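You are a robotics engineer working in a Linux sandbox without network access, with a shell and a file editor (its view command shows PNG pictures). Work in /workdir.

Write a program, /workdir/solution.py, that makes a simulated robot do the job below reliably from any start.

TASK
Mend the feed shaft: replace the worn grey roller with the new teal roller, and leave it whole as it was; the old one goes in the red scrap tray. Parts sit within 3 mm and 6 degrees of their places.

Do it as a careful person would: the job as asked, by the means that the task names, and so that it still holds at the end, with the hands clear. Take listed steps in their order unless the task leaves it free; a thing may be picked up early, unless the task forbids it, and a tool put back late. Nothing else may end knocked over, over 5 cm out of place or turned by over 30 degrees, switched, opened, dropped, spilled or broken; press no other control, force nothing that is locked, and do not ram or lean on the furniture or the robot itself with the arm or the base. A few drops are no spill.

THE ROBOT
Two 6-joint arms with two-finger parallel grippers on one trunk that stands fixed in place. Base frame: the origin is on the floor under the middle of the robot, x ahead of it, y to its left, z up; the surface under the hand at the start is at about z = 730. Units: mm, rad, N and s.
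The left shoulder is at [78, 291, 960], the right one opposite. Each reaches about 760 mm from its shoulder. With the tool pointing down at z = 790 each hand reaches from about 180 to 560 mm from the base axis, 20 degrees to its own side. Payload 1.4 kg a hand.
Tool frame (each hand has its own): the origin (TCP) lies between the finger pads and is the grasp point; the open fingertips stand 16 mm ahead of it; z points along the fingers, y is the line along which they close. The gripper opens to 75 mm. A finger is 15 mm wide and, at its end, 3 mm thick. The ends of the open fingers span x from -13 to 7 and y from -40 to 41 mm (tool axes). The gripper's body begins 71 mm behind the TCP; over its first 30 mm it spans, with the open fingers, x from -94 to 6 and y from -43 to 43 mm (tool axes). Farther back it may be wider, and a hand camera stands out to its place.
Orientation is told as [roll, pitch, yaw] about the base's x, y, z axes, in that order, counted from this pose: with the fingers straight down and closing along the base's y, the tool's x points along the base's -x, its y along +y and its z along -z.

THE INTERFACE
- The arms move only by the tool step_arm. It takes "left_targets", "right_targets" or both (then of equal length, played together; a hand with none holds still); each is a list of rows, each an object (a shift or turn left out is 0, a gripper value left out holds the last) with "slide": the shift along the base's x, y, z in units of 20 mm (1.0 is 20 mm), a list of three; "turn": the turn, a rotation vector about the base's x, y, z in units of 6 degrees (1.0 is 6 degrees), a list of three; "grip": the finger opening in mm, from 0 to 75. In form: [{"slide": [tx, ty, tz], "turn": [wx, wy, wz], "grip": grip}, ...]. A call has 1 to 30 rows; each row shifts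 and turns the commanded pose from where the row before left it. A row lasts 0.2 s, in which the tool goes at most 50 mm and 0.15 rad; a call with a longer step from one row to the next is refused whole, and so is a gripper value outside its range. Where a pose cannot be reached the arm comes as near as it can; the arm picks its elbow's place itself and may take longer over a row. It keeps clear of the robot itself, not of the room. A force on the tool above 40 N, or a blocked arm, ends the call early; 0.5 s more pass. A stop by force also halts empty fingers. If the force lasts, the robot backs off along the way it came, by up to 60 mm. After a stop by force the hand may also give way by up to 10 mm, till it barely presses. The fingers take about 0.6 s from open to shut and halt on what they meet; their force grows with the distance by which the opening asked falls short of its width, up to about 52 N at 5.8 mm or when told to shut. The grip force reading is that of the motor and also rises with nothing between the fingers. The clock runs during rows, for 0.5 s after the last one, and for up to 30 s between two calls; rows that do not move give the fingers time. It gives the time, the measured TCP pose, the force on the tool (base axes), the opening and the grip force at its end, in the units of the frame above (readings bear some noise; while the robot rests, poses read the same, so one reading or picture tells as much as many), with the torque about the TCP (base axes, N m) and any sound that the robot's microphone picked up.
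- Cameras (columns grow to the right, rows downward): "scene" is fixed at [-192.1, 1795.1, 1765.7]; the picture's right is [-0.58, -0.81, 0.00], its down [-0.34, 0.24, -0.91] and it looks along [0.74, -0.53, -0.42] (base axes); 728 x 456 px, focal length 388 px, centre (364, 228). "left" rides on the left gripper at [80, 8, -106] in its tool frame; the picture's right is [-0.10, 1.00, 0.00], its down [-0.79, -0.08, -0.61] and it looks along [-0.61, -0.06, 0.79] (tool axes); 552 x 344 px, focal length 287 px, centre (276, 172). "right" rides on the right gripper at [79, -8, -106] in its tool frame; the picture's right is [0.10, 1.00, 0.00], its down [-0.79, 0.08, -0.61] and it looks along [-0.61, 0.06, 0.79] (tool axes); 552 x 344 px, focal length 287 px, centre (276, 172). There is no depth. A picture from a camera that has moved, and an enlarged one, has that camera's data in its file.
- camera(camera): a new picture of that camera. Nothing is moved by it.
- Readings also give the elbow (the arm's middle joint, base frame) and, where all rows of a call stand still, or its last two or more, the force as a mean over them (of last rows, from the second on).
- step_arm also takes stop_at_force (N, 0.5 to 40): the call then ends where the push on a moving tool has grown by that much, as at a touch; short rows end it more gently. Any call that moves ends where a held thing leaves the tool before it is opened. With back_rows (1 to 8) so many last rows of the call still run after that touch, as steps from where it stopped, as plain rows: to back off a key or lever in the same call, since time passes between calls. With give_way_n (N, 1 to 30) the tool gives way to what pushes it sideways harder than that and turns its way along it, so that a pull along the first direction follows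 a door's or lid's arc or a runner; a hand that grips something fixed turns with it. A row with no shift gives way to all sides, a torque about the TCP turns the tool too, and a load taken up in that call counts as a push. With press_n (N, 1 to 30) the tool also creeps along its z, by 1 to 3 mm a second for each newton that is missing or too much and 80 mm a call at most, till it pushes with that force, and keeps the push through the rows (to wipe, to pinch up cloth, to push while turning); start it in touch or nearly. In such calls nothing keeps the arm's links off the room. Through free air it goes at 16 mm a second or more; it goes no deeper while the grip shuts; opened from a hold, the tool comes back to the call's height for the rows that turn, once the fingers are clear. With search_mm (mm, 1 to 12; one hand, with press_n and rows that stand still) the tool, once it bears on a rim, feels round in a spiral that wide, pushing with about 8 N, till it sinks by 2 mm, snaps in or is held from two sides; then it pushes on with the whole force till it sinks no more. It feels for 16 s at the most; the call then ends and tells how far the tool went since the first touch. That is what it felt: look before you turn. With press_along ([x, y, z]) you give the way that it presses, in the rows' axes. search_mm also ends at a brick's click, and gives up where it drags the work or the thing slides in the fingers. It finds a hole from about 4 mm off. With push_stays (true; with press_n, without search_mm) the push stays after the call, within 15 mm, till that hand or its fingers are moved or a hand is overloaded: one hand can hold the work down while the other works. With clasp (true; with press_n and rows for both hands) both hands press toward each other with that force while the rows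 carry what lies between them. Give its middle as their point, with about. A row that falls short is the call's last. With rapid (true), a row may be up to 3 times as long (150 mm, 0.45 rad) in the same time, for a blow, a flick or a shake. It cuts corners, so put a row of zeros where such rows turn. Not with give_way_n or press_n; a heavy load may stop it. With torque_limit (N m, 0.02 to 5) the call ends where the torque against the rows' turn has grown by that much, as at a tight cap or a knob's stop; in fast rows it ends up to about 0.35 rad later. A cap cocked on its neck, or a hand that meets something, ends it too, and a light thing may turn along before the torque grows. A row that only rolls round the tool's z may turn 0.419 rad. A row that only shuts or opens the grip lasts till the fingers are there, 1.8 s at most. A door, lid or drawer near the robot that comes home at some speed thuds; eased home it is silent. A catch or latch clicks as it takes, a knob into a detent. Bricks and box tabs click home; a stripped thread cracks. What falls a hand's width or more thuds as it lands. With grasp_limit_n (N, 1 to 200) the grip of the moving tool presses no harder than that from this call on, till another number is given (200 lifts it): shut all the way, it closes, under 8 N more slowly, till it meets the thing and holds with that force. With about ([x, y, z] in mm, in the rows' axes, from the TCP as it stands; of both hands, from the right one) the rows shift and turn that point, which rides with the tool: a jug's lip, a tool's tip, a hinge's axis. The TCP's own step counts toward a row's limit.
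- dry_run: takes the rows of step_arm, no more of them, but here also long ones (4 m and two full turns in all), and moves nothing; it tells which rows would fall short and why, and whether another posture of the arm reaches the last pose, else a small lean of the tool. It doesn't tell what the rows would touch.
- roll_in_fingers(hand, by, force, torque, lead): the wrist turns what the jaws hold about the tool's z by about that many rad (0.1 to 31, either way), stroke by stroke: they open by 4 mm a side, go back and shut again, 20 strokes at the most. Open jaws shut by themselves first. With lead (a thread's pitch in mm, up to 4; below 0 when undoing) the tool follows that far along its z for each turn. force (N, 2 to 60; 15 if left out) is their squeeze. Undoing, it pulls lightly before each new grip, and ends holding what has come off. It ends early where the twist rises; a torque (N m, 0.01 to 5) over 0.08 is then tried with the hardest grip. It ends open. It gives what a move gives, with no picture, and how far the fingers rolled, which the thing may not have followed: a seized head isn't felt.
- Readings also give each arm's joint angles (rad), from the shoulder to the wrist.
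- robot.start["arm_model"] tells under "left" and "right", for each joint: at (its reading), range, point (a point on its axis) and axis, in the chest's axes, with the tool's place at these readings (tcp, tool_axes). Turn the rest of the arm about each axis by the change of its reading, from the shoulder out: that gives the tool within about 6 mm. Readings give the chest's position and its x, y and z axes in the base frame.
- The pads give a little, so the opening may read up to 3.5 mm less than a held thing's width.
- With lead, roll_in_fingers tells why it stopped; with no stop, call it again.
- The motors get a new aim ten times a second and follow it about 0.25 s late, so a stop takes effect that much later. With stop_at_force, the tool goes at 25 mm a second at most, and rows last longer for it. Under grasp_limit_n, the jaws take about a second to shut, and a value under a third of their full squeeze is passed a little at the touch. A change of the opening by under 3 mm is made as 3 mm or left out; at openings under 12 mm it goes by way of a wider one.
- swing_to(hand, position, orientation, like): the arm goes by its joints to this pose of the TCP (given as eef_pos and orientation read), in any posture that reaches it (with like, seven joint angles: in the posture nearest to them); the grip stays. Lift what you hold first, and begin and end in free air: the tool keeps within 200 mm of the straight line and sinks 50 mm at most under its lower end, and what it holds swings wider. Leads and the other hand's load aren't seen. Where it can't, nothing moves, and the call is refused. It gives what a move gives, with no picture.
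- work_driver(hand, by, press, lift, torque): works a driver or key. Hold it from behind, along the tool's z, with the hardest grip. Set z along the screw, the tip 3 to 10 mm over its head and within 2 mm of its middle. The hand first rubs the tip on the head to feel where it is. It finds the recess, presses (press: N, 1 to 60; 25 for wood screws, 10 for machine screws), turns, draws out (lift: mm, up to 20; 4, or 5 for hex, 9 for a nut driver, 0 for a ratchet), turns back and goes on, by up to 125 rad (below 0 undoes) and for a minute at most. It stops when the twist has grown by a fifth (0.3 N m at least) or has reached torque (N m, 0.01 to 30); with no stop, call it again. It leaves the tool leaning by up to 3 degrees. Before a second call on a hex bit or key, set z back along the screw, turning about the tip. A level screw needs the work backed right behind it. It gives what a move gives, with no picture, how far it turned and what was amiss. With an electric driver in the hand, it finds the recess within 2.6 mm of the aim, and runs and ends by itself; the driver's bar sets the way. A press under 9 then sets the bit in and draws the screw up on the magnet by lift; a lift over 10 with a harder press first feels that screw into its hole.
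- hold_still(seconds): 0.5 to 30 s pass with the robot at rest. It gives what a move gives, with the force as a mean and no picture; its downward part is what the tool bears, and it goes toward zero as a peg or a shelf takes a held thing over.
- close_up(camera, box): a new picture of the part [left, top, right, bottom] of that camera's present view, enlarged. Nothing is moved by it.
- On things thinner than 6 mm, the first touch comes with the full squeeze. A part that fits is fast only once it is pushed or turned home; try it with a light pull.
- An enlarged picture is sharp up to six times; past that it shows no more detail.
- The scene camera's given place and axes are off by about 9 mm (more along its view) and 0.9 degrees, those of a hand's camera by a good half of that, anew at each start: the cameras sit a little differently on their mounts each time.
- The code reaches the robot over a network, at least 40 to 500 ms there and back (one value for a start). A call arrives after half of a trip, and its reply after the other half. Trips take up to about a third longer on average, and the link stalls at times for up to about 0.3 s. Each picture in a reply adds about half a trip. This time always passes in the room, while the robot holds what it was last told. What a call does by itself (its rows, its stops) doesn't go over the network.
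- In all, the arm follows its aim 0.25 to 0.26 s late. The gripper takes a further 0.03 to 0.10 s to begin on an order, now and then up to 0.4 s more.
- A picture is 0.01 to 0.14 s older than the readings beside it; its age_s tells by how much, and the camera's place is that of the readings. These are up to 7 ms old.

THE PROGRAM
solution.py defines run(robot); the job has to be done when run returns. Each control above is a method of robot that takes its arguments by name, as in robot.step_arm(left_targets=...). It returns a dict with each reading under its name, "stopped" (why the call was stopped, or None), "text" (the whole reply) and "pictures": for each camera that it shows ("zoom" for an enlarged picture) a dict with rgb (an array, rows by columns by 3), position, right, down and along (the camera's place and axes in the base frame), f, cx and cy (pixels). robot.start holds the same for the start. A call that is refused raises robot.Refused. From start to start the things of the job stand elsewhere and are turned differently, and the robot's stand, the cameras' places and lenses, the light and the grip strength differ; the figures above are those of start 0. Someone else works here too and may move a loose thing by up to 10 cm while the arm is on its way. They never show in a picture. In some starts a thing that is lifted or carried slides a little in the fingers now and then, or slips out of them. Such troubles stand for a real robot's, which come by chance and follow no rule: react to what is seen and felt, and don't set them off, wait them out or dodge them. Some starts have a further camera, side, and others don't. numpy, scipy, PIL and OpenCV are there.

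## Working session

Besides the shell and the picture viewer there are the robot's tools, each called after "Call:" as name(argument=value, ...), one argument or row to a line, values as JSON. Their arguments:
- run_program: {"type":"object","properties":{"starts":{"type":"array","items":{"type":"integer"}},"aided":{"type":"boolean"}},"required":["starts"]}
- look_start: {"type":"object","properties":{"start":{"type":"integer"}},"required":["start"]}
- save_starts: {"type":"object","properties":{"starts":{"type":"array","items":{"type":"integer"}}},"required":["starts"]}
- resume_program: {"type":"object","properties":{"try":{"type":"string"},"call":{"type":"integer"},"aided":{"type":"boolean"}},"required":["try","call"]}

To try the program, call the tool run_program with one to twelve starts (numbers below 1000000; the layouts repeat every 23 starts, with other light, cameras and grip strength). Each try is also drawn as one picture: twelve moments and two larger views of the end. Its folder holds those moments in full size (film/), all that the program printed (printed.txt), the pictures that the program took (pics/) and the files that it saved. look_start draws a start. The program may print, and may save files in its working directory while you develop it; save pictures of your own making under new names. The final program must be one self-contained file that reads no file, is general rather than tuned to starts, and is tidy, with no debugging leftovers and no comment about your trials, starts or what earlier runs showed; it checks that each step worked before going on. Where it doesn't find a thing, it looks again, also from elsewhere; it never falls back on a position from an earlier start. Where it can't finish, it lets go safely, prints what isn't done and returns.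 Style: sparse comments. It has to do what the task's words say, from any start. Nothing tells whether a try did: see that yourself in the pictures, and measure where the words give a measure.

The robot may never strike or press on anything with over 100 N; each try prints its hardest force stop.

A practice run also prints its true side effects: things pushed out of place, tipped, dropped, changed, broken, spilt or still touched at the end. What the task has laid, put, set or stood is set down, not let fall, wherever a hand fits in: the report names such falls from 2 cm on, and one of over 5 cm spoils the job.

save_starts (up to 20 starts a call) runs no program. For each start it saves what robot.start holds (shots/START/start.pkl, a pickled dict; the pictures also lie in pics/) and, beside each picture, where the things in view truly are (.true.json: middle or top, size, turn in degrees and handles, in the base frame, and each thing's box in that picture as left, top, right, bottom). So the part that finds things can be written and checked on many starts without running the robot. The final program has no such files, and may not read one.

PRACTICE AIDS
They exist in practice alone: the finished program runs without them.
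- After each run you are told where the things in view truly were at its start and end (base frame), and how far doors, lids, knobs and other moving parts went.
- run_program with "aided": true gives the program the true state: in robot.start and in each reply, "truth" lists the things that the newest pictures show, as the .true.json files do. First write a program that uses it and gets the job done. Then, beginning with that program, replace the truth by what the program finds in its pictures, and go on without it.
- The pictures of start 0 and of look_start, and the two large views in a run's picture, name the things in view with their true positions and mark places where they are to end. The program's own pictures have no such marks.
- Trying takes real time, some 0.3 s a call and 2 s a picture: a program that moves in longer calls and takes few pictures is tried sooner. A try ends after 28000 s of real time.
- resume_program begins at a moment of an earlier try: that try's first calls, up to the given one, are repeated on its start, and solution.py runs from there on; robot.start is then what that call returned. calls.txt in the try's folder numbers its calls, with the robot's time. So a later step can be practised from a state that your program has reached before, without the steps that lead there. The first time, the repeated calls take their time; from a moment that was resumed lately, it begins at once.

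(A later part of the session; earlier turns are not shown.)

Call:
run_program(
  starts=[31,37,38,39,40,42,46,47,48,49,50,51],
)

```text
start 31: the program ran to its end; ended at 690 s after 365 calls; force stops 0; side effects: none; picture: runs/044_start31/film.png
truly, at the start (base frame, mm): feed shaft stand middle [479.0, 37.0, 792.0], turned -136.0 degrees; new teal roller middle [434.0, -271.0, 754.0], turned 71.0 degrees; shaft spacer middle [479.0, 37.0, 798.0], turned -136.0 degrees; feed roller middle [479.0, 37.0, 819.0], turned -136.0 degrees; drive gear middle [479.0, 37.0, 839.0], turned -136.0 degrees; retaining cap middle [479.0, 37.0, 854.0], turned -136.0 degrees; worn grey roller middle [481.0, 34.0, 775.0], turned -136.0 degrees; scrap top [546.0, 205.0, 734.0], turned -114.0 degrees; red scrap tray middle [546.0, 205.0, 746.0], turned -114.0 degrees; roller board middle [505.0, -227.0, 734.0], turned -105.0 degrees
truly, at the end (base frame, mm): feed shaft stand middle [479.0, 36.0, 792.0], turned -136.0 degrees; bronze bush middle [479.0, 37.0, 755.0], turned -132.0 degrees; new teal roller middle [481.0, 34.0, 775.0], turned -134.0 degrees; shaft spacer middle [479.0, 37.0, 798.0], turned -136.0 degrees; feed roller middle [479.0, 37.0, 819.0], turned -122.0 degrees; drive gear middle [478.0, 37.0, 839.0], turned -113.0 degrees; retaining cap middle [479.0, 36.0, 854.0], turned -136.0 degrees; worn grey roller middle [550.0, 206.0, 749.0], turned -100.0 degrees; scrap top [546.0, 205.0, 734.0], turned -114.0 degrees; roller board middle [505.0, -227.0, 734.0], turned -105.0 degrees; red scrap tray middle [546.0, 205.0, 746.0], turned -114.0 degrees

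[291]    watch True  q [0.82] F [-0.  0.  1.] gap 75.0
[293]    see_load  <[ 6.4  1.7 17.8] tilt [-28.   -7.6] z-0.86 yaw -165> q [0.71 0.72] F [-1.  0.  1.] gap 32.0
[296]    gauge  <[  0.6   0.9 129.4] tilt [ 0.2 -0.1] yaw 0> q [0.82 0.8  0.74] F [-4.  2. -0.] gap 32.0
[300]    gauge  <[ -0.3   1.2 129.5] tilt [-0.1 -0. ] yaw 0> q [0.82 0.83 0.75] F [ 0. -0.  2.] gap 32.0
[301]    feel_down  <[ -0.1  -0.  111.3] tilt [-0.3  0.2] yaw 0> q [] F [0. 0. 1.] gap 32.0
[301]    threaded True  q [] F [0. 0. 1.] gap 32.0
[302]    feel_down  <[ -0.    0.2 101.2] tilt [-0.3  0.3] yaw 0> q [] F [-2.  1.  9.] gap 32.0
[305]    sight_stand   q [0.71] F [ 3. -2.  0.] gap 52.0
[305]    seated True  q [0.68]
[305] pick L cap G(yaw -180 pitch 30)
[309]    sight True <[418.4  95.7 730.8] tilt [-0.  0.] yaw 130> q [0.83] F [ 0. -0.  2.] gap 37.0
[313]    close_on   q [] F [-2. -0.  0.] gap 16.0
[315]    see_load  <[ 7.2  0.1 19.7] tilt [-28.8   0.1] z-0.86 yaw 180> q [1. 1.] F [ 0.  1. -2.] gap 16.0
[315] put_on L
[319]    sight_stand   q [0.81] F [ 0. -0.  2.] gap 75.0
[319]    watch True  q [0.81] F [ 0. -0.  2.] gap 75.0
[321]    see_load  <[ 6.6  0.  19.3] tilt [-28.8   0.1] z-0.86 yaw 180> q [1. 1.] F [-3.  2.  0.] gap 16.0
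[324]    gauge  <[ -3.6   1.9 131.5] tilt [-0.2 -0.2] yaw -0> q [0.76 0.78 0.93] F [-1.  1.  2.] gap 16.0
[328]    gauge  <[ -0.5   2.3 129.1] tilt [0.2 0. ] yaw 0> q [0.77 0.77 0.97] F [-0.  0.  1.] gap 16.0
[332]    gauge  <[  0.3   0.6 127.3] tilt [0.2 0. ] yaw 0> q [0.78 0.76 0.87] F [0. 0. 0.] gap 16.0
[333]    feel_down  <[ -0.3   0.4 117.2] tilt [0.5 0.1] yaw 0> q [] F [-1. -0. 11.] gap 16.0
  ! 334 the left tool went since the first touch: [-0.1, -0.2, 0.1] 
[334]    feel_down  <[ -0.5   0.8 117.9] tilt [0.6 0.4] yaw 1> q [] F [-1.  0.  5.] gap 16.0
[335]    see_load  <[ 6.6 -0.1 19.3] tilt [-28.8   0.1] z-0.86 yaw 180> q [0.89 0.9 ] F [-1.  0.  5.] gap 16.0
[337]    gauge  <[  0.9   0.  117.7] tilt [0.6 0.4] yaw 1> q [0.78 0.77 0.55] F [-1.  0.  5.] gap 16.0
[337]    threaded True  q [0.78 0.77 0.55] F [-1.  0.  5.] gap 16.0
[337] push_cap L <[468.2  29.4 867.3] tilt [ 19.6 -21.2] z-0.86 yaw -47> 24
  ! 339 heard: snap 
[344]    sight_stand   q [0.73] F [ 4. -2. -2.] gap 36.0
[344]    seated True  q [0.84]
[344] check
[350]    find_stand  <[471.4  25.8 730.5] tilt [0.1 0.3] yaw 132> [545.8  192.86 734.  ] 5 q [0.93 0.95]
[352]    find_tray  [545.91 193.11 734.  ] q [] F [ 1.  0. -1.] gap 36.0
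[365] undone [] setbacks 0
[365] cpu 34 MB 308

start 37: the program ran to its end; ended at 633 s after 390 calls; force stops 0; side effects: none; picture: runs/044_start37/film.png
truly, at the start (base frame, mm): feed shaft stand middle [473.0, 148.0, 792.0], turned -91.0 degrees; new teal roller middle [398.0, -24.0, 754.0], turned 161.0 degrees; shaft spacer middle [473.0, 148.0, 798.0], turned -91.0 degrees; feed roller middle [473.0, 148.0, 819.0], turned -91.0 degrees; drive gear middle [473.0, 148.0, 839.0], turned -91.0 degrees; retaining cap middle [473.0, 148.0, 854.0], turned -91.0 degrees; worn grey roller middle [476.0, 148.0, 775.0], turned -91.0 degrees; scrap top [422.0, 336.0, 734.0], turned -95.0 degrees; roller board middle [380.0, -96.0, 734.0], turned -73.0 degrees; red scrap tray middle [422.0, 336.0, 746.0], turned -95.0 degrees; feed shaft leaflet middle [665.0, 167.0, 863.0], turned -95.0 degrees
truly, at the end (base frame, mm): feed shaft stand middle [473.0, 148.0, 792.0], turned -91.0 degrees; bronze bush middle [472.0, 148.0, 755.0], turned -96.0 degrees; new teal roller middle [477.0, 148.0, 775.0], turned -96.0 degrees; shaft spacer middle [473.0, 149.0, 798.0], turned -96.0 degrees; feed roller middle [473.0, 149.0, 819.0], turned -96.0 degrees; drive gear middle [473.0, 148.0, 839.0], turned -105.0 degrees; retaining cap middle [473.0, 148.0, 854.0], turned -68.0 degrees; worn grey roller middle [422.0, 338.0, 749.0], turned -61.0 degrees; scrap top [423.0, 336.0, 734.0], turned -95.0 degrees; red scrap tray middle [423.0, 336.0, 746.0], turned -95.0 degrees; roller board middle [381.0, -96.0, 734.0], turned -73.0 degrees
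9
[286]    threaded True  q [] F [-0.  1.  2.] gap 31.9
[289]    sight_stand   q [0.65] F [ 3. -1.  0.] gap 51.7
[289]    seated True  q [0.88]
[289] pick L cap G(yaw -210 pitch 30)
[293]    sight False None q [0.4] F [0. 0. 2.] gap 36.7
Setback: the cap isn't where it was
[293] recover
[302]    seated False  q [0.35]
[302]    find_stand  <[478.8 137.4 730.7] tilt [-0.1  0.1] yaw 177> [430.36 330.23 734.  ] 4 q [0.87 0.88 0.35]
[302] find cap
[306]    inspect False [409.49  67.24 741.  ] q [0.05 0.23 0.07]
[324]    inspect True <[345.9 144.3 728.5] tilt [-0. -0.] yaw 4> q [0.37 0.78 0.49]
[324] pick L cap G(yaw -220 pitch 30)
[327]    sight True <[346.3 145.4 731.2] tilt [0. 0.] yaw 154> q [0.79] F [0. 0. 2.] gap 36.7
[333]    close_on   q [] F [ 1. -1. -1.] gap 15.6
[335]    see_load  <[ 5.1 -3.3 19.7] tilt [-21.9  18.5] z-0.87 yaw 140> q [1. 1.] F [-1. -1. -2.] gap 15.6
[335] put_on L
[339]    sight_stand   q [0.85] F [-0.  0.  1.] gap 75.0
[339]    watch True  q [0.85] F [-0.  0.  1.] gap 75.0
[341]    see_load  <[ 4.7 -3.1 19.9] tilt [-21.9  18.5] z-0.87 yaw 140> q [1. 1.] F [0. 0. 2.] gap 15.6
[344]    gauge  <[ -2.2   4.3 129.7] tilt [-0.2 -0.5] yaw 0> q [0.79 0.81 0.9 ] F [0. 1. 1.] gap 15.6
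[348]    gauge  <[  1.4   1.9 129.5] tilt [-0.1 -0.1] yaw 0> q [0.81 0.77 0.84] F [-0. -0.  1.] gap 15.6
[352]    gauge  <[ -1.5  -1.  128.2] tilt [-0.2  0. ] yaw 0> q [0.84 0.8  0.88] F [-0.  0.  1.] gap 15.6
[356]    gauge  <[ -0.6  -1.3 126.4] tilt [-0.1  0.1] yaw 0> q [0.88 0.79 0.93] F [-0.  1.  1.] gap 15.6
[357]    feel_down  <[ -0.4  -0.9 119.4] tilt [-0.1 -0.2] yaw 0> q [] F [ 2. -1.  0.] gap 15.6
  ! 358 the left tool went since the first touch: [0.1, 0.2, 0.0] 
[358]    feel_down  <[ -1.   -2.6 118.1] tilt [ 0.4 -0.7] yaw -1> q [] F [-5. -1.  6.] gap 15.6
[359]    see_load  <[ 4.6 -3.  19.5] tilt [-21.9  18.5] z-0.87 yaw 140> q [0.81 0.79] F [-5. -1.  6.] gap 15.6
[361]    gauge  <[ -0.4   0.3 117.4] tilt [ 0.4 -0.7] yaw -1> q [0.78 0.81 0.64] F [-5. -1.  6.] gap 15.6
[361]    threaded True  q [0.78 0.81 0.64] F [-5. -1.  6.] gap 15.6
[361] push_cap L <[474.4 143.9 868.6] tilt [ 21.1 -19.6] z-0.87 yaw -42> 24
  ! 364 heard: snap 
[369]    sight_stand   q [0.73] F [ 3. -1. -0.] gap 35.6
[369]    seated True  q [0.65]
[369] check
[375]    find_stand  <[478.6 137.4 731.6] tilt [-0.   0.2] yaw 177> [430.36 330.23 734.  ] 5 q [0.91 0.85]
[377]    find_tray  [430.25 328.97 734.  ] q [] F [ 2.  0. -0.] gap 35.6
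[390] undone [] setbacks 1
[390] cpu 34 MB 315

start 38: the program ran to its end; ended at 596 s after 339 calls; force stops 0; side effects: none; picture: runs/044_start38/film.png
truly, at the start (base frame, mm): feed shaft stand middle [470.0, 191.0, 792.0], turned -55.0 degrees; new teal roller middle [450.0, -90.0, 754.0], turned 39.0 degrees; shaft spacer middle [470.0, 191.0, 798.0], turned -55.0 degrees; feed roller middle [470.0, 191.0, 819.0], turned -55.0 degrees; drive gear middle [470.0, 191.0, 839.0], turned -55.0 degrees; retaining cap middle [470.0, 191.0, 854.0], turned -55.0 degrees; worn grey roller middle [473.0, 193.0, 775.0], turned -55.0 degrees; scrap top [521.0, 351.0, 734.0], turned -72.0 degrees; roller board middle [502.0, -15.0, 734.0], turned -82.0 degrees; red scrap tray middle [521.0, 351.0, 746.0], turned -72.0 degrees
truly, at the end (base frame, mm): feed shaft stand middle [470.0, 191.0, 792.0], turned -55.0 degrees; new teal roller middle [473.0, 193.0, 775.0], turned -48.0 degrees; shaft spacer middle [471.0, 191.0, 798.0], turned -48.0 degrees; feed roller middle [471.0, 191.0, 819.0], turned -48.0 degrees; drive gear middle [470.0, 191.0, 839.0], turned -45.0 degrees; retaining cap middle [470.0, 191.0, 854.0], turned -56.0 degrees; worn grey roller middle [523.0, 354.0, 749.0], turned 7.0 degrees; scrap top [524.0, 351.0, 734.0], turned -72.0 degrees; red scrap tray middle [524.0, 351.0, 746.0], turned -72.0 degrees
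86 yaw 135> q [0.78 0.79] F [0. 0. 2.] gap 31.8
[263]    gauge  <[  8.3  -9.1 133.8] tilt [-0.2 -0.1] yaw 0> q [0.91 0.78 0.42] F [-1.  0. -0.] gap 31.8
[267]    gauge  <[ -4.7   6.8 126.2] tilt [-0.1 -0.2] yaw 0> q [0.97 0.82 0.31] F [0. 0. 1.] gap 31.8
[271]    gauge  <[  2.   -2.8 130.9] tilt [-0.2  0.2] yaw 0> q [0.91 0.81 0.2 ] F [-0.  0. -0.] gap 31.8
[275]    gauge  <[ -3.9   4.8 124.5] tilt [-0.2  0.2] yaw -0> q [0.92 0.8  0.71] F [1. 0. 2.] gap 31.8
[279]    gauge  <[  2.4  -2.9 126.5] tilt [0.2 0. ] yaw 0> q [0.94 0.79 0.3 ] F [-0.  0.  1.] gap 31.8
[280]    feel_down  <[  2.1  -2.7 100.8] tilt [0.2 0. ] yaw 0> q [] F [-3.  1. 10.] gap 31.8
[280]    threaded True  q [] F [-3.  1. 10.] gap 31.8
[283]    sight_stand   q [0.77] F [3. 0. 0.] gap 51.9
[283]    seated True  q [0.98]
[283] pick L cap G(yaw -240 pitch 30)
[287]    sight True <[495.5  27.8 740.4] tilt [-0.  0.] yaw -152> q [0.81] F [0. 2. 2.] gap 36.7
[291]    close_on   q [] F [ 3. -2.  2.] gap 15.6
[293]    see_load  <[ 3.  -4.9 19.3] tilt [-14.4  24.9] z-0.87 yaw 120> q [1. 1.] F [-0. -1. -2.] gap 15.6
[293] put_on L
[297]    sight_stand   q [0.76] F [-0.  0.  1.] gap 74.6
[297]    watch True  q [0.76] F [-0.  0.  1.] gap 74.6
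[299]    see_load  <[ 2.9 -4.2 19. ] tilt [-14.4  24.9] z-0.87 yaw 120> q [0.84 0.83] F [ 1. -0.  0.] gap 15.6
[302]    gauge  <[  1.2   1.  131.4] tilt [-0.1 -0.1] yaw -0> q [0.86 0.71 0.93] F [0. 1. 1.] gap 15.6
[306]    gauge  <[  1.    1.2 129.2] tilt [-0.2 -0. ] yaw -0> q [0.85 0.7  0.97] F [-1.  0.  1.] gap 15.6
[307]    feel_down  <[  0.4   0.5 122.1] tilt [0.2 0. ] yaw 0> q [] F [-0.  2.  6.] gap 15.6
  ! 308 the left tool went since the first touch: [0.0, 0.5, -4.2] 
[308]    feel_down  <[  0.2   0.3 118. ] tilt [ 0.1 -0.6] yaw 1> q [] F [ 1. -0.  7.] gap 15.6
[309]    see_load  <[ 3.1 -5.  19.2] tilt [-14.4  24.9] z-0.87 yaw 120> q [0.93 0.81] F [ 1. -0.  7.] gap 15.6
[311]    gauge  <[ -0.2  -0.2 118.4] tilt [ 0.1 -0.6] yaw 1> q [0.75 0.68 0.82] F [ 1. -0.  7.] gap 15.6
[311]    threaded True  q [0.75 0.68 0.82] F [ 1. -0.  7.] gap 15.6
[311] push_cap L <[462.4 184.6 865.8] tilt [ 25.8 -12.3] z-0.87 yaw -25> 24
  ! 313 heard: snap 
[318]    sight_stand   q [0.71] F [ 2. -0.  0.] gap 35.5
[318]    seated True  q [0.73]
[318] check
[324]    find_stand  <[467.3 182.6 730.5] tilt [0.3 0.3] yaw -146> [524.72 342.36 734.  ] 5 q [0.94 0.88]
[326]    find_tray  [524.89 342.63 734.  ] q [] F [-2.  0. -1.] gap 35.5
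[339] undone [] setbacks 0
[339] cpu 30 MB 294

start 39: the program ran to its end; ended at 535 s after 341 calls; force stops 0; side effects: none; picture: runs/044_start39/film.png
truly, at the start (base frame, mm): feed shaft stand middle [472.0, -8.0, 792.0], turned -82.0 degrees; new teal roller middle [430.0, -259.0, 754.0], turned 179.0 degrees; shaft spacer middle [472.0, -8.0, 798.0], turned -82.0 degrees; feed roller middle [472.0, -8.0, 819.0], turned -82.0 degrees; drive gear middle [472.0, -8.0, 839.0], turned -82.0 degrees; worn grey roller middle [476.0, -8.0, 775.0], turned -82.0 degrees; scrap top [457.0, 166.0, 734.0], turned -78.0 degrees; red scrap tray middle [457.0, 166.0, 746.0], turned -78.0 degrees; roller board middle [508.0, -277.0, 734.0], turned -78.0 degrees
truly, at the end (base frame, mm): feed shaft stand middle [472.0, -8.0, 792.0], turned -82.0 degrees; bronze bush middle [472.0, -8.0, 755.0], turned -82.0 degrees; new teal roller middle [476.0, -7.0, 775.0], turned -81.0 degrees; shaft spacer middle [473.0, -8.0, 798.0], turned -78.0 degrees; feed roller middle [473.0, -8.0, 819.0], turned -78.0 degrees; drive gear middle [472.0, -8.0, 839.0], turned -82.0 degrees; retaining cap middle [472.0, -8.0, 854.0], turned -79.0 degrees; worn grey roller middle [456.0, 168.0, 749.0], turned -19.0 degrees; scrap top [460.0, 165.0, 734.0], turned -78.0 degrees; roller board middle [508.0, -277.0, 734.0], turned -78.0 degrees; red scrap tray middle [460.0, 165.0, 746.0], turned -78.0 degrees
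]    see_load  <[ 4.3 -4.2 18.8] tilt [-20.5  20.3] z-0.86 yaw 135> q [0.76 0.75] F [-4.  1.  0.] gap 31.8
[274]    gauge  <[  1.1  -2.2 131.1] tilt [-0. -0.] yaw 0> q [0.81 0.8  0.55] F [0. 0. 1.] gap 31.8
[278]    gauge  <[ -0.4  -0.3 127.9] tilt [-0. -0.] yaw 0> q [0.77 0.85 0.47] F [-0.  0.  1.] gap 31.8
[279]    feel_down  <[ -0.3  -0.3 121.6] tilt [ 0.2 -0.1] yaw 0> q [] F [-0.  1.  5.] gap 31.8
  ! 280 the left tool went since the first touch: [-1.2, -0.1, -20.3] | stopped in row 3 (left hand): it sank and bears again, or is held from two sides 
[280]    feel_down  <[  0.6  -0.2 102.2] tilt [ 0.5 -0.2] yaw 0> q [] F [-1.  1.  3.] gap 31.8
[280]    threaded True  q [] F [-1.  1.  3.] gap 31.8
[283]    sight_stand   q [0.76] F [ 4. -3.  0.] gap 51.8
[283]    seated True  q [0.8]
[283] pick L cap G(yaw -230 pitch 30)
[287]    sight True <[ 443.6 -118.7  735.5] tilt [-0.  0.] yaw -157> q [0.89] F [-0.  0.  1.] gap 36.8
[293]    close_on   q [] F [ 0. -1.  0.] gap 15.6
[295]    see_load  <[ 3.9 -4.6 19.7] tilt [-18.7  22. ] z-0.86 yaw 130> q [1.   0.99] F [ 1. -0. -1.] gap 15.6
[295] put_on L
[299]    sight_stand   q [0.85] F [-1. -1.  1.] gap 74.8
[299]    watch True  q [0.85] F [-1. -1.  1.] gap 74.8
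[301]    see_load  <[ 3.7 -4.5 19.5] tilt [-18.7  22. ] z-0.86 yaw 130> q [1. 1.] F [-2.  2. -0.] gap 15.6
[304]    gauge  <[ -0.5  -0.7 129.6] tilt [0.3 0.2] yaw 0> q [0.79 0.79 0.84] F [ 0. -0.  0.] gap 15.6
[308]    gauge  <[ -0.3   0.1 127.6] tilt [0.3 0.3] yaw -0> q [0.76 0.82 0.93] F [-0. -0.  0.] gap 15.6
[309]    feel_down  <[ -0.3   0.4 122.3] tilt [0.4 0.2] yaw -0> q [] F [-4.  3.  4.] gap 15.6
  ! 310 the left tool went since the first touch: [0.2, 0.0, -3.8] 
[310]    feel_down  <[ -0.7   0.3 118.1] tilt [0.2 0.6] yaw -1> q [] F [-4.  4.  6.] gap 15.6
[311]    see_load  <[ 4.  -4.5 19.6] tilt [-18.7  22. ] z-0.86 yaw 130> q [0.96 0.96] F [-4.  4.  6.] gap 15.6
[313]    gauge  <[ -0.1   0.1 117.6] tilt [0.2 0.6] yaw -1> q [0.8  0.79 0.76] F [-4.  4.  6.] gap 15.6
[313]    threaded True  q [0.8  0.79 0.76] F [-4.  4.  6.] gap 15.6
[313] push_cap L <[466.3 -16.5 868.8] tilt [ 21.2 -19.7] z-0.86 yaw -42> 24
  ! 315 heard: snap 
[320]    sight_stand   q [0.78] F [ 3. -3.  0.] gap 35.5
[320]    seated True  q [0.71]
[320] check
[326]    find_stand  <[471.2 -19.4 732.1] tilt [0.2 0.2] yaw -174> [461.07 152.52 734.  ] 5 q [0.89 0.92]
[328]    find_tray  [458.86 154.15 734.  ] q [] F [ 2. -0.  0.] gap 35.5
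[341] undone [] setbacks 0
[341] cpu 32 MB 335

start 40: the program ran to its end; ended at 559 s after 341 calls; force stops 0; side effects: none; picture: runs/044_start40/film.png
truly, at the start (base frame, mm): feed shaft stand middle [478.0, 63.0, 792.0], turned -108.0 degrees; new teal roller middle [393.0, -240.0, 754.0], turned -47.0 degrees; shaft spacer middle [478.0, 63.0, 798.0], turned -108.0 degrees; feed roller middle [478.0, 63.0, 819.0], turned -108.0 degrees; drive gear middle [478.0, 63.0, 839.0], turned -108.0 degrees; retaining cap middle [478.0, 63.0, 854.0], turned -108.0 degrees; worn grey roller middle [481.0, 62.0, 775.0], turned -108.0 degrees; scrap top [479.0, 259.0, 734.0], turned -87.0 degrees; roller board middle [408.0, -147.0, 734.0], turned -96.0 degrees; red scrap tray middle [479.0, 259.0, 746.0], turned -87.0 degrees
truly, at the end (base frame, mm): feed shaft stand middle [478.0, 63.0, 792.0], turned -108.0 degrees; bronze bush middle [478.0, 62.0, 755.0], turned -108.0 degrees; new teal roller middle [481.0, 61.0, 775.0], turned -108.0 degrees; shaft spacer middle [478.0, 63.0, 798.0], turned -110.0 degrees; feed roller middle [478.0, 62.0, 819.0], turned -107.0 degrees; drive gear middle [478.0, 63.0, 839.0], turned -104.0 degrees; retaining cap middle [478.0, 63.0, 854.0], turned -109.0 degrees; worn grey roller middle [481.0, 261.0, 749.0], turned -71.0 degrees; scrap top [481.0, 259.0, 734.0], turned -87.0 degrees; red scrap tray middle [481.0, 259.0, 746.0], turned -87.0 degrees; roller board middle [408.0, -147.0, 734.0], turned -96.0 degrees
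.] gap 31.7
[267]    see_load  <[ 7.1 -2.2 19.7] tilt [-27.5   7.4] z-0.87 yaw 165> q [0.68 0.67] F [ 1.  1. -1.] gap 31.7
[267] put_on L
[271]    sight_stand   q [0.81] F [ 0. -0.  2.] gap 74.9
[271]    watch True  q [0.81] F [ 0. -0.  2.] gap 74.9
[273]    see_load  <[ 7.2 -2.1 20. ] tilt [-27.5   7.4] z-0.87 yaw 165> q [0.74 0.73] F [ 0. -0.  1.] gap 31.7
[276]    gauge  <[  1.4  -0.6 132.9] tilt [-0.3  0. ] yaw -0> q [0.89 0.81 0.87] F [0. 0. 1.] gap 31.7
[280]    gauge  <[  0.3   0.2 127.6] tilt [-0.2 -0.2] yaw 0> q [0.78 0.81 0.83] F [-0.  0.  2.] gap 31.7
[281]    feel_down  <[  0.4   0.6 100.7] tilt [-0.2 -0.2] yaw 0> q [] F [0. 0. 9.] gap 31.7
[281]    threaded True  q [] F [0. 0. 9.] gap 31.7
[284]    sight_stand   q [0.67] F [ 2. -2. -1.] gap 51.9
[284]    seated True  q [0.83]
[284] pick L cap G(yaw -200 pitch 30)
[288]    sight True <[410.9 134.4 730.4] tilt [-0.  0.] yaw 175> q [0.81] F [-0.  0.  1.] gap 36.9
[292]    close_on   q [] F [-0. -0.  1.] gap 15.6
[294]    see_load  <[ 4.  -1.2 19.7] tilt [-27.    9.6] z-0.87 yaw 160> q [0.9  0.88] F [ 2. -2. -2.] gap 15.6
[294] put_on L
[298]    sight_stand   q [0.86] F [ 0. -1.  1.] gap 74.9
[298]    watch True  q [0.86] F [ 0. -1.  1.] gap 74.9
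[300]    see_load  <[ 5.2 -2.  20. ] tilt [-27.    9.6] z-0.87 yaw 160> q [0.99 0.99] F [0. 0. 2.] gap 15.6
[303]    gauge  <[ -1.8   0.6 130.8] tilt [0.3 0.1] yaw -0> q [0.84 0.83 0.93] F [-4.  2. -1.] gap 15.6
[307]    gauge  <[  0.1   0.9 128.8] tilt [0.  0.1] yaw 0> q [0.8  0.85 0.97] F [-1.  0.  2.] gap 15.6
[308]    feel_down  <[  0.2   1.1 122.1] tilt [0.1 0. ] yaw 0> q [] F [-3.  2.  4.] gap 15.6
  ! 309 the left tool went since the first touch: [0.0, 0.1, -3.9] 
[309]    feel_down  <[  0.5   1.6 118.2] tilt [0.6 0.2] yaw 1> q [] F [ 1. -0.  6.] gap 15.6
[310]    see_load  <[ 4.9 -1.7 19.9] tilt [-27.    9.6] z-0.87 yaw 160> q [0.86 0.82] F [ 1. -0.  6.] gap 15.6
[312]    gauge  <[ -0.2  -0.3 117.2] tilt [0.6 0.2] yaw 1> q [0.78 0.86 0.81] F [ 1. -0.  6.] gap 15.6
[312]    threaded True  q [0.78 0.86 0.81] F [ 1. -0.  6.] gap 15.6
[312] push_cap L <[474.   81.4 867.8] tilt [ 23.2 -16.8] z-0.87 yaw -35> 24
  ! 315 heard: snap 
[320]    sight_stand   q [0.75] F [ 3. -2.  0.] gap 35.5
[320]    seated True  q [0.66]
[320] check
[326]    find_stand  <[479.4  78.8 730.6] tilt [-0.   0.3] yaw 163> [476.31 277.82 734.  ] 5 q [0.87 0.94]
[328]    find_tray  [476.29 277.85 734.  ] q [] F [ 1.  0. -1.] gap 35.5
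[341] undone [] setbacks 0
[341] cpu 34 MB 319

start 42: the program ran to its end; ended at 642 s after 344 calls; force stops 0; side effects: none; picture: runs/044_start42/film.png
truly, at the start (base frame, mm): feed shaft stand middle [478.0, 106.0, 792.0], turned -153.0 degrees; new teal roller middle [494.0, -103.0, 754.0], turned -151.0 degrees; feed roller middle [478.0, 106.0, 819.0], turned -153.0 degrees; drive gear middle [478.0, 106.0, 839.0], turned -153.0 degrees; worn grey roller middle [480.0, 103.0, 775.0], turned -153.0 degrees; scrap top [579.0, 323.0, 734.0], turned -67.0 degrees; red scrap tray middle [579.0, 323.0, 746.0], turned -67.0 degrees; roller board middle [533.0, -147.0, 734.0], turned -102.0 degrees
truly, at the end (base frame, mm): feed shaft stand middle [480.0, 107.0, 792.0], turned -152.0 degrees; bronze bush middle [479.0, 107.0, 755.0], turned -149.0 degrees; new teal roller middle [481.0, 104.0, 775.0], turned -150.0 degrees; shaft spacer middle [480.0, 107.0, 798.0], turned -140.0 degrees; feed roller middle [479.0, 107.0, 819.0], turned -104.0 degrees; drive gear middle [480.0, 107.0, 839.0], turned -149.0 degrees; retaining cap middle [480.0, 107.0, 854.0], turned -150.0 degrees; worn grey roller middle [584.0, 322.0, 749.0], turned -106.0 degrees; scrap top [580.0, 323.0, 734.0], turned -67.0 degrees; red scrap tray middle [580.0, 323.0, 746.0], turned -67.0 degrees; roller board middle [534.0, -147.0, 734.0], turned -102.0 degrees
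0.  1.] gap 32.0
[268]    see_load  <[ 7.8  2.1 19. ] tilt [-27.8  -7.4] z-0.87 yaw -165> q [0.8 0.8] F [-1. -0. -2.] gap 32.0
[268] put_on L
[272]    sight_stand   q [0.8] F [0. 0. 1.] gap 74.9
[272]    watch True  q [0.8] F [0. 0. 1.] gap 74.9
[274]    see_load  <[ 8.   1.8 19.1] tilt [-27.8  -7.4] z-0.87 yaw -165> q [0.74 0.75] F [-1.  1. -1.] gap 32.0
[277]    gauge  <[ -1.7  -0.4 132.1] tilt [0.1 0.2] yaw 0> q [0.82 0.8  0.45] F [1. 1. 1.] gap 32.0
[281]    gauge  <[ -0.3   0.9 128. ] tilt [ 0.1 -0. ] yaw 0> q [0.83 0.78 0.43] F [0. 0. 0.] gap 32.0
[282]    feel_down  <[  0.1   0.5 101.1] tilt [-0.  0.] yaw 0> q [] F [-1.  1.  7.] gap 32.0
[282]    threaded True  q [] F [-1.  1.  7.] gap 32.0
[285]    sight_stand   q [0.68] F [ 2. -1. -1.] gap 51.9
[285]    seated True  q [0.82]
[285] pick L cap G(yaw -150 pitch 30)
[289]    sight True <[474.  199.6 730.8] tilt [-0. -0.] yaw 136> q [0.8] F [ 1. -1.  1.] gap 36.7
[293]    close_on   q [] F [-2. -1.  0.] gap 15.6
[295]    see_load  <[ 6.2  3.6 19.8] tilt [-24.7 -14.3] z-0.87 yaw -150> q [1. 1.] F [-0. -1. -2.] gap 15.6
[295] put_on L
[299]    sight_stand   q [0.86] F [-1.  1.  2.] gap 74.9
[299]    watch True  q [0.86] F [-1.  1.  2.] gap 74.9
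[301]    see_load  <[ 5.9  3.2 19.8] tilt [-24.7 -14.3] z-0.87 yaw -150> q [1. 1.] F [-2.  2.  0.] gap 15.6
[304]    gauge  <[ -3.2  -0.8 130.8] tilt [ 0. -0.] yaw 0> q [0.82 0.83 1.  ] F [-0.  1.  2.] gap 15.6
[308]    gauge  <[ -0.7  -0.  126.4] tilt [-0.1  0.1] yaw -0> q [0.8  0.87 0.91] F [-1.  0.  2.] gap 15.6
[309]    feel_down  <[ -0.4   0.3 121.9] tilt [-0.2  0.2] yaw 0> q [] F [-2.  2.  4.] gap 15.6
  ! 310 the left tool went since the first touch: [0.4, 0.2, -3.7] 
[310]    feel_down  <[ -1.    0.5 117.6] tilt [-0.6 -0.1] yaw -0> q [] F [-6.  3.  7.] gap 15.6
[311]    see_load  <[-2.4 -1.1 15.7] tilt [-24.7 -14.3] z-0.87 yaw -150> q [0.56 0.54] F [-6.  3.  7.] gap 15.6
[313]    gauge  <[  0.1  -0.1 116.9] tilt [-0.6 -0.1] yaw -0> q [0.82 0.86 0.84] F [-6.  3.  7.] gap 15.6
[313]    threaded True  q [0.82 0.86 0.84] F [-6.  3.  7.] gap 15.6
[313] push_cap L <[468.3 106.3 868.3] tilt [ 23.9 -15.3] z-0.87 yaw -32> 24
  ! 318 heard: snap 
[323]    sight_stand   q [0.74] F [ 4. -1.  0.] gap 35.9
[323]    seated True  q [0.76]
[323] check
[329]    find_stand  <[473.7 101.9 729.9] tilt [0.  0.3] yaw 117> [578.58 318.69 734.  ] 5 q [0.93 0.87]
[331]    find_tray  [578.69 318.3  734.  ] q [] F [-2.  1. -1.] gap 35.9
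[344] undone [] setbacks 0
[344] cpu 31 MB 309

start 46: the program ran to its end; ended at 733 s after 416 calls; force stops 0; side effects: none; picture: runs/044_start46/film.png
truly, at the start (base frame, mm): feed shaft stand middle [500.0, 103.0, 792.0], turned -129.0 degrees; new teal roller middle [428.0, -133.0, 754.0], turned -110.0 degrees; feed roller middle [500.0, 103.0, 819.0], turned -129.0 degrees; drive gear middle [500.0, 103.0, 839.0], turned -129.0 degrees; retaining cap middle [500.0, 103.0, 854.0], turned -129.0 degrees; worn grey roller middle [503.0, 101.0, 775.0], turned -129.0 degrees; scrap top [490.0, 319.0, 734.0], turned -73.0 degrees; red scrap tray middle [490.0, 319.0, 746.0], turned -73.0 degrees; roller board middle [407.0, -167.0, 734.0], turned -85.0 degrees
truly, at the end (base frame, mm): feed shaft stand middle [500.0, 103.0, 792.0], turned -129.0 degrees; bronze bush middle [500.0, 104.0, 755.0], turned -129.0 degrees; new teal roller middle [503.0, 100.0, 775.0], turned -131.0 degrees; shaft spacer middle [501.0, 103.0, 798.0], turned -128.0 degrees; feed roller middle [500.0, 103.0, 819.0], turned -129.0 degrees; drive gear middle [501.0, 103.0, 839.0], turned -129.0 degrees; retaining cap middle [500.0, 103.0, 854.0], turned -130.0 degrees; worn grey roller middle [492.0, 320.0, 749.0], turned -87.0 degrees; scrap top [491.0, 319.0, 734.0], turned -73.0 degrees; red scrap tray middle [491.0, 319.0, 746.0], turned -73.0 degrees; roller board middle [407.0, -167.0, 734.0], turned -85.0 degrees
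  q [] F [ 0.  0. 11.] gap 32.0
[341]    see_load  <[ 8.  -2.8 18.5] tilt [-27.5   7.5] z-0.87 yaw 165> q [0.78 0.77] F [-4.  2. -0.] gap 32.0
[344]    gauge  <[  4.2   2.2 125.1] tilt [-1.4 -0.5] yaw 0> q [0.86 0.83 0.79] F [ 5. -3.  2.] gap 32.0
[348]    gauge  <[  5.1   1.5 125.1] tilt [-1.2 -0.4] yaw 0> q [0.83 0.84 0.93] F [-1.  1.  2.] gap 32.0
[352]    gauge  <[  2.2   0.3 128.2] tilt [-0.3 -0.2] yaw 0> q [0.86 0.84 0.7 ] F [ 0. -1.  1.] gap 32.0
[356]    gauge  <[ -0.4  -0.6 128.9] tilt [-0.1 -0.1] yaw 0> q [0.86 0.84 0.91] F [-1. -1.  1.] gap 32.0
[357]    feel_down  <[  0.4  -0.4 102.2] tilt [-0.2 -0.2] yaw 0> q [] F [-1.  0.  8.] gap 32.0
[357]    threaded True  q [] F [-1.  0.  8.] gap 32.0
[360]    sight_stand   q [0.73] F [ 3. -2. -0.] gap 51.9
[360]    seated True  q [0.82]
[360] pick L cap G(yaw -160 pitch 30)
[364]    sight True <[496.1 202.9 731.1] tilt [-0. -0.] yaw 157> q [0.94] F [-0. -0.  3.] gap 36.7
[368]    close_on   q [] F [-3.  0.  2.] gap 15.6
[370]    see_load  <[ 6.1  2.9 19.3] tilt [-26.9  -9.8] z-0.87 yaw -160> q [1. 1.] F [ 4. -1. -3.] gap 15.6
[370] put_on L
[374]    sight_stand   q [0.88] F [0. 1. 1.] gap 74.9
[374]    watch True  q [0.88] F [0. 1. 1.] gap 74.9
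[376]    see_load  <[ 6.7  2.7 19.1] tilt [-26.9  -9.8] z-0.87 yaw -160> q [0.99 0.99] F [-0.  0.  1.] gap 15.6
[379]    gauge  <[  0.4   1.  128.8] tilt [-0.4  0.2] yaw 0> q [0.87 0.85 0.88] F [-1. -1.  1.] gap 15.6
[383]    gauge  <[ -0.4   1.2 127.7] tilt [-0.   0.1] yaw 0> q [0.87 0.84 0.91] F [-1.  1.  1.] gap 15.6
[384]    feel_down  <[  0.5   0.9 119.3] tilt [-0.3  0.3] yaw 0> q [] F [ 0. -0.  2.] gap 15.6
  ! 385 the left tool went since the first touch: [0.0, -0.1, 0.0] 
[385]    feel_down  <[ -0.5   1.1 117.9] tilt [-0.1  0.8] yaw -0> q [] F [-5.  3.  5.] gap 15.6
[386]    see_load  <[ 6.   2.4 19. ] tilt [-26.9  -9.8] z-0.87 yaw -160> q [0.92 0.94] F [-5.  3.  5.] gap 15.6
[388]    gauge  <[  0.3  -0.4 117.4] tilt [-0.1  0.8] yaw -0> q [0.86 0.9  0.71] F [-5.  3.  5.] gap 15.6
[388]    threaded True  q [0.86 0.9  0.71] F [-5.  3.  5.] gap 15.6
[388] push_cap L <[488.3 107.2 867.6] tilt [27.1 -8.6] z-0.87 yaw -17> 24
  ! 390 heard: snap 
[395]    sight_stand   q [0.79] F [ 5. -2. -1.] gap 35.5
[395]    seated True  q [0.86]
[395] check
[401]    find_stand  <[495.  105.6 730.2] tilt [0.3 0.2] yaw 141> [484.55 324.15 734.  ] 5 q [0.91 0.92]
[403]    find_tray  [485.01 320.69 734.  ] q [] F [2. 0. 0.] gap 35.5
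[416] undone [] setbacks 2
[416] cpu 45 MB 552

start 47: the program ran to its end; ended at 717 s after 399 calls; force stops 0; side effects: none; picture: runs/044_start47/film.png
truly, at the start (base frame, mm): feed shaft stand middle [480.0, 20.0, 792.0], turned -81.0 degrees; new teal roller middle [491.0, -262.0, 754.0], turned -4.0 degrees; drive gear middle [480.0, 20.0, 839.0], turned -81.0 degrees; retaining cap middle [480.0, 20.0, 854.0], turned -81.0 degrees; worn grey roller middle [484.0, 20.0, 775.0], turned -81.0 degrees; scrap top [521.0, 194.0, 734.0], turned -125.0 degrees; red scrap tray middle [521.0, 194.0, 746.0], turned -125.0 degrees; roller board middle [546.0, -271.0, 734.0], turned -97.0 degrees
truly, at the end (base frame, mm): feed shaft stand middle [481.0, 20.0, 792.0], turned -81.0 degrees; bronze bush middle [481.0, 21.0, 755.0], turned -79.0 degrees; new teal roller middle [485.0, 21.0, 775.0], turned -79.0 degrees; shaft spacer middle [481.0, 20.0, 798.0], turned -101.0 degrees; feed roller middle [481.0, 20.0, 819.0], turned -80.0 degrees; drive gear middle [481.0, 20.0, 839.0], turned -81.0 degrees; retaining cap middle [481.0, 20.0, 854.0], turned -83.0 degrees; worn grey roller middle [526.0, 197.0, 749.0], turned -77.0 degrees; scrap top [522.0, 193.0, 734.0], turned -125.0 degrees; red scrap tray middle [522.0, 193.0, 746.0], turned -125.0 degrees; roller board middle [546.0, -271.0, 734.0], turned -97.0 degrees
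] gap 32.0
[322]    see_load  <[ 2.3 -5.9 17.8] tilt [-7.5 28. ] z-0.86 yaw 105> q [0.65 0.66] F [-0. -0. -2.] gap 32.0
[322] put_on L
[326]    sight_stand   q [0.8] F [-0.  1.  1.] gap 75.0
[326]    watch True  q [0.8] F [-0.  1.  1.] gap 75.0
[328]    see_load  <[ 2.1 -5.5 17.6] tilt [-7.5 28. ] z-0.86 yaw 105> q [0.71 0.66] F [-2.  2. -0.] gap 32.0
[331]    gauge  <[ -1.6   0.5 133.1] tilt [ 0.3 -0.3] yaw -0> q [0.72 0.78 0.9 ] F [0. 0. 1.] gap 32.0
[335]    gauge  <[ -0.3   0.3 129.2] tilt [-0.1  0.3] yaw 0> q [0.82 0.79 1.  ] F [-1.  1.  0.] gap 32.0
[336]    feel_down  <[  0.6   0.3 101.8] tilt [-0.2  0.3] yaw 0> q [] F [ 0.  1. 10.] gap 32.0
[336]    threaded True  q [] F [ 0.  1. 10.] gap 32.0
[339]    sight_stand   q [0.67] F [ 4. -2. -0.] gap 52.0
[339]    seated True  q [0.84]
[339] pick L cap G(yaw -240 pitch 30)
[343]    sight True <[441.7 -75.1 732.9] tilt [-0. -0.] yaw -165> q [0.75] F [0. 0. 1.] gap 37.0
[347]    close_on   q [] F [-2.  3.  1.] gap 16.0
[349]    see_load  <[ 3.7 -5.6 17.8] tilt [-14.3  24.8] z-0.87 yaw 120> q [0.97 0.99] F [ 1. -1. -2.] gap 16.0
[349] put_on L
[353]    sight_stand   q [0.74] F [ 0. -0.  2.] gap 75.0
[353]    watch True  q [0.74] F [ 0. -0.  2.] gap 75.0
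[355]    see_load  <[ 3.9 -5.9 18.4] tilt [-14.3  24.8] z-0.87 yaw 120> q [1. 1.] F [-4.  2.  0.] gap 16.0
[358]    gauge  <[ -0.1   1.7 130. ] tilt [-0.3  0. ] yaw 0> q [0.76 0.78 0.93] F [ 1. -1.  1.] gap 16.0
[362]    gauge  <[  0.5   1.3 129.4] tilt [-0.1 -0.1] yaw 0> q [0.73 0.75 0.93] F [ 1. -1.  1.] gap 16.0
[363]    feel_down  <[  0.4   0.2 121. ] tilt [0. 0.] yaw 0> q [] F [-1.  0.  7.] gap 16.0
  ! 364 the left tool went since the first touch: [-0.1, 0.1, -0.1] 
[364]    feel_down  <[  0.5   0.2 117.6] tilt [ 0.6 -0.4] yaw 1> q [] F [-3.  3.  4.] gap 16.0
[365]    see_load  <[ 3.8 -5.5 18. ] tilt [-14.3  24.8] z-0.87 yaw 120> q [0.83 0.9 ] F [-3.  3.  4.] gap 16.0
[367]    gauge  <[  0.1   0.  117.1] tilt [ 0.6 -0.4] yaw 1> q [0.74 0.76 0.77] F [-3.  3.  4.] gap 16.0
[367]    threaded True  q [0.74 0.76 0.77] F [-3.  3.  4.] gap 16.0
[367] push_cap L <[465.   29.  866.1] tilt [ 17.9 -22.2] z-0.87 yaw -51> 24
  ! 373 heard: snap 
[378]    sight_stand   q [0.7] F [ 3. -1.  1.] gap 36.0
[378]    seated True  q [0.71]
[378] check
[384]    find_stand  <[471.4  23.4 730.4] tilt [0.2 0.4] yaw -171> [511.42 196.93 734.  ] 5 q [0.89 0.92]
[386]    find_tray  [511.13 199.43 734.  ] q [] F [ 3. -1.  1.] gap 36.0
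[399] undone [] setbacks 1
[399] cpu 36 MB 318

start 48: the program ran to its end; ended at 546 s after 342 calls; force stops 0; side effects: none; picture: runs/044_start48/film.png
truly, at the start (base frame, mm): feed shaft stand middle [419.0, -61.0, 792.0], turned -51.0 degrees; new teal roller middle [602.0, -52.0, 754.0], turned 120.0 degrees; shaft spacer middle [419.0, -61.0, 798.0], turned -51.0 degrees; feed roller middle [419.0, -61.0, 819.0], turned -51.0 degrees; drive gear middle [419.0, -61.0, 839.0], turned -51.0 degrees; retaining cap middle [419.0, -61.0, 854.0], turned -51.0 degrees; worn grey roller middle [422.0, -58.0, 775.0], turned -51.0 degrees; scrap top [302.0, 103.0, 734.0], turned -43.0 degrees; red scrap tray middle [302.0, 103.0, 746.0], turned -43.0 degrees; roller board middle [614.0, -139.0, 734.0], turned -32.0 degrees; feed shaft leaflet middle [674.0, 176.0, 863.0], turned -47.0 degrees
truly, at the end (base frame, mm): feed shaft stand middle [420.0, -57.0, 792.0], turned -46.0 degrees; bronze bush middle [420.0, -57.0, 755.0], turned -47.0 degrees; new teal roller middle [422.0, -55.0, 775.0], turned -57.0 degrees; shaft spacer middle [420.0, -57.0, 798.0], turned -45.0 degrees; feed roller middle [419.0, -57.0, 819.0], turned -46.0 degrees; drive gear middle [420.0, -57.0, 839.0], turned -45.0 degrees; retaining cap middle [420.0, -57.0, 854.0], turned -57.0 degrees; worn grey roller middle [305.0, 108.0, 749.0], turned -59.0 degrees; scrap top [304.0, 101.0, 734.0], turned -43.0 degrees; red scrap tray middle [304.0, 101.0, 746.0], turned -43.0 degrees
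.  1.] gap 32.7
[265]    see_load  <[-1.2 -4.9 19.7] tilt [ 7.4 27.9] z-0.86 yaw 75> q [0.7 0.7] F [ 1. -0. -2.] gap 32.7
[265] put_on L
[269]    sight_stand   q [0.77] F [-0. -0.  2.] gap 74.9
[269]    watch True  q [0.77] F [-0. -0.  2.] gap 74.9
[271]    see_load  <[-1.8 -5.9 19.7] tilt [ 7.4 27.9] z-0.86 yaw 75> q [0.76 0.76] F [-0.  0.  1.] gap 32.3
[274]    gauge  <[  0.2  -0.6 134.3] tilt [0.4 0.2] yaw 0> q [0.78 0.8  1.  ] F [ 0. -1.  2.] gap 32.3
[278]    gauge  <[  0.3   0.1 128.6] tilt [ 0.3 -0. ] yaw 0> q [0.77 0.81 0.9 ] F [-0.  0.  0.] gap 32.3
[279]    feel_down  <[  1.3   0.2 101.8] tilt [-0.1 -0.3] yaw -0> q [] F [-1.  1.  8.] gap 32.7
[279]    threaded True  q [] F [-1.  1.  8.] gap 32.7
[282]    sight_stand   q [0.76] F [ 3. -3. -1.] gap 52.5
[282]    seated True  q [0.92]
[282] pick L cap G(yaw 90 pitch 30)
[286]    sight True <[430.8  36.8 730.3] tilt [-0.  0.] yaw -115> q [0.95] F [-1.  1.  3.] gap 36.6
[290]    close_on   q [] F [-1.  2.  1.] gap 15.8
[292]    see_load  <[ 0.5 -6.1 17.9] tilt [ 0.1 28.3] z-0.87 yaw 90> q [0.97 1.  ] F [ 2. -2. -2.] gap 15.8
[292] put_on L
[296]    sight_stand   q [0.78] F [-1.  1.  1.] gap 74.9
[296]    watch True  q [0.78] F [-1.  1.  1.] gap 74.9
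[298]    see_load  <[-0.  -6.9 18. ] tilt [ 0.1 28.3] z-0.87 yaw 90> q [1. 1.] F [-3.  2. -0.] gap 15.8
[301]    gauge  <[ -0.7   0.9 133.5] tilt [0.6 0. ] yaw 0> q [0.76 0.75 0.96] F [-4.  2. -1.] gap 15.8
[305]    gauge  <[  1.    0.6 128.6] tilt [ 0.1 -0.1] yaw -0> q [0.81 0.73 0.81] F [-0.  0.  1.] gap 15.8
[306]    feel_down  <[  0.9   0.6 121.7] tilt [ 0.1 -0.2] yaw -0> q [] F [-4.  4.  4.] gap 15.8
  ! 307 the left tool went since the first touch: [0.1, 0.5, -4.0] 
[307]    feel_down  <[  0.5   0.3 117.6] tilt [-0.1 -1.2] yaw 0> q [] F [-3.  1.  5.] gap 15.8
[308]    see_load  <[ 0.3  1.4 14.6] tilt [ 0.1 28.3] z-0.87 yaw 90> q [0.74 0.78] F [-3.  1.  5.] gap 15.8
[310]    gauge  <[ -0.1   0.6 117.7] tilt [-0.1 -1.2] yaw 0> q [0.86 0.75 0.67] F [-3.  1.  5.] gap 15.8
[310]    threaded True  q [0.86 0.75 0.67] F [-3.  1.  5.] gap 15.8
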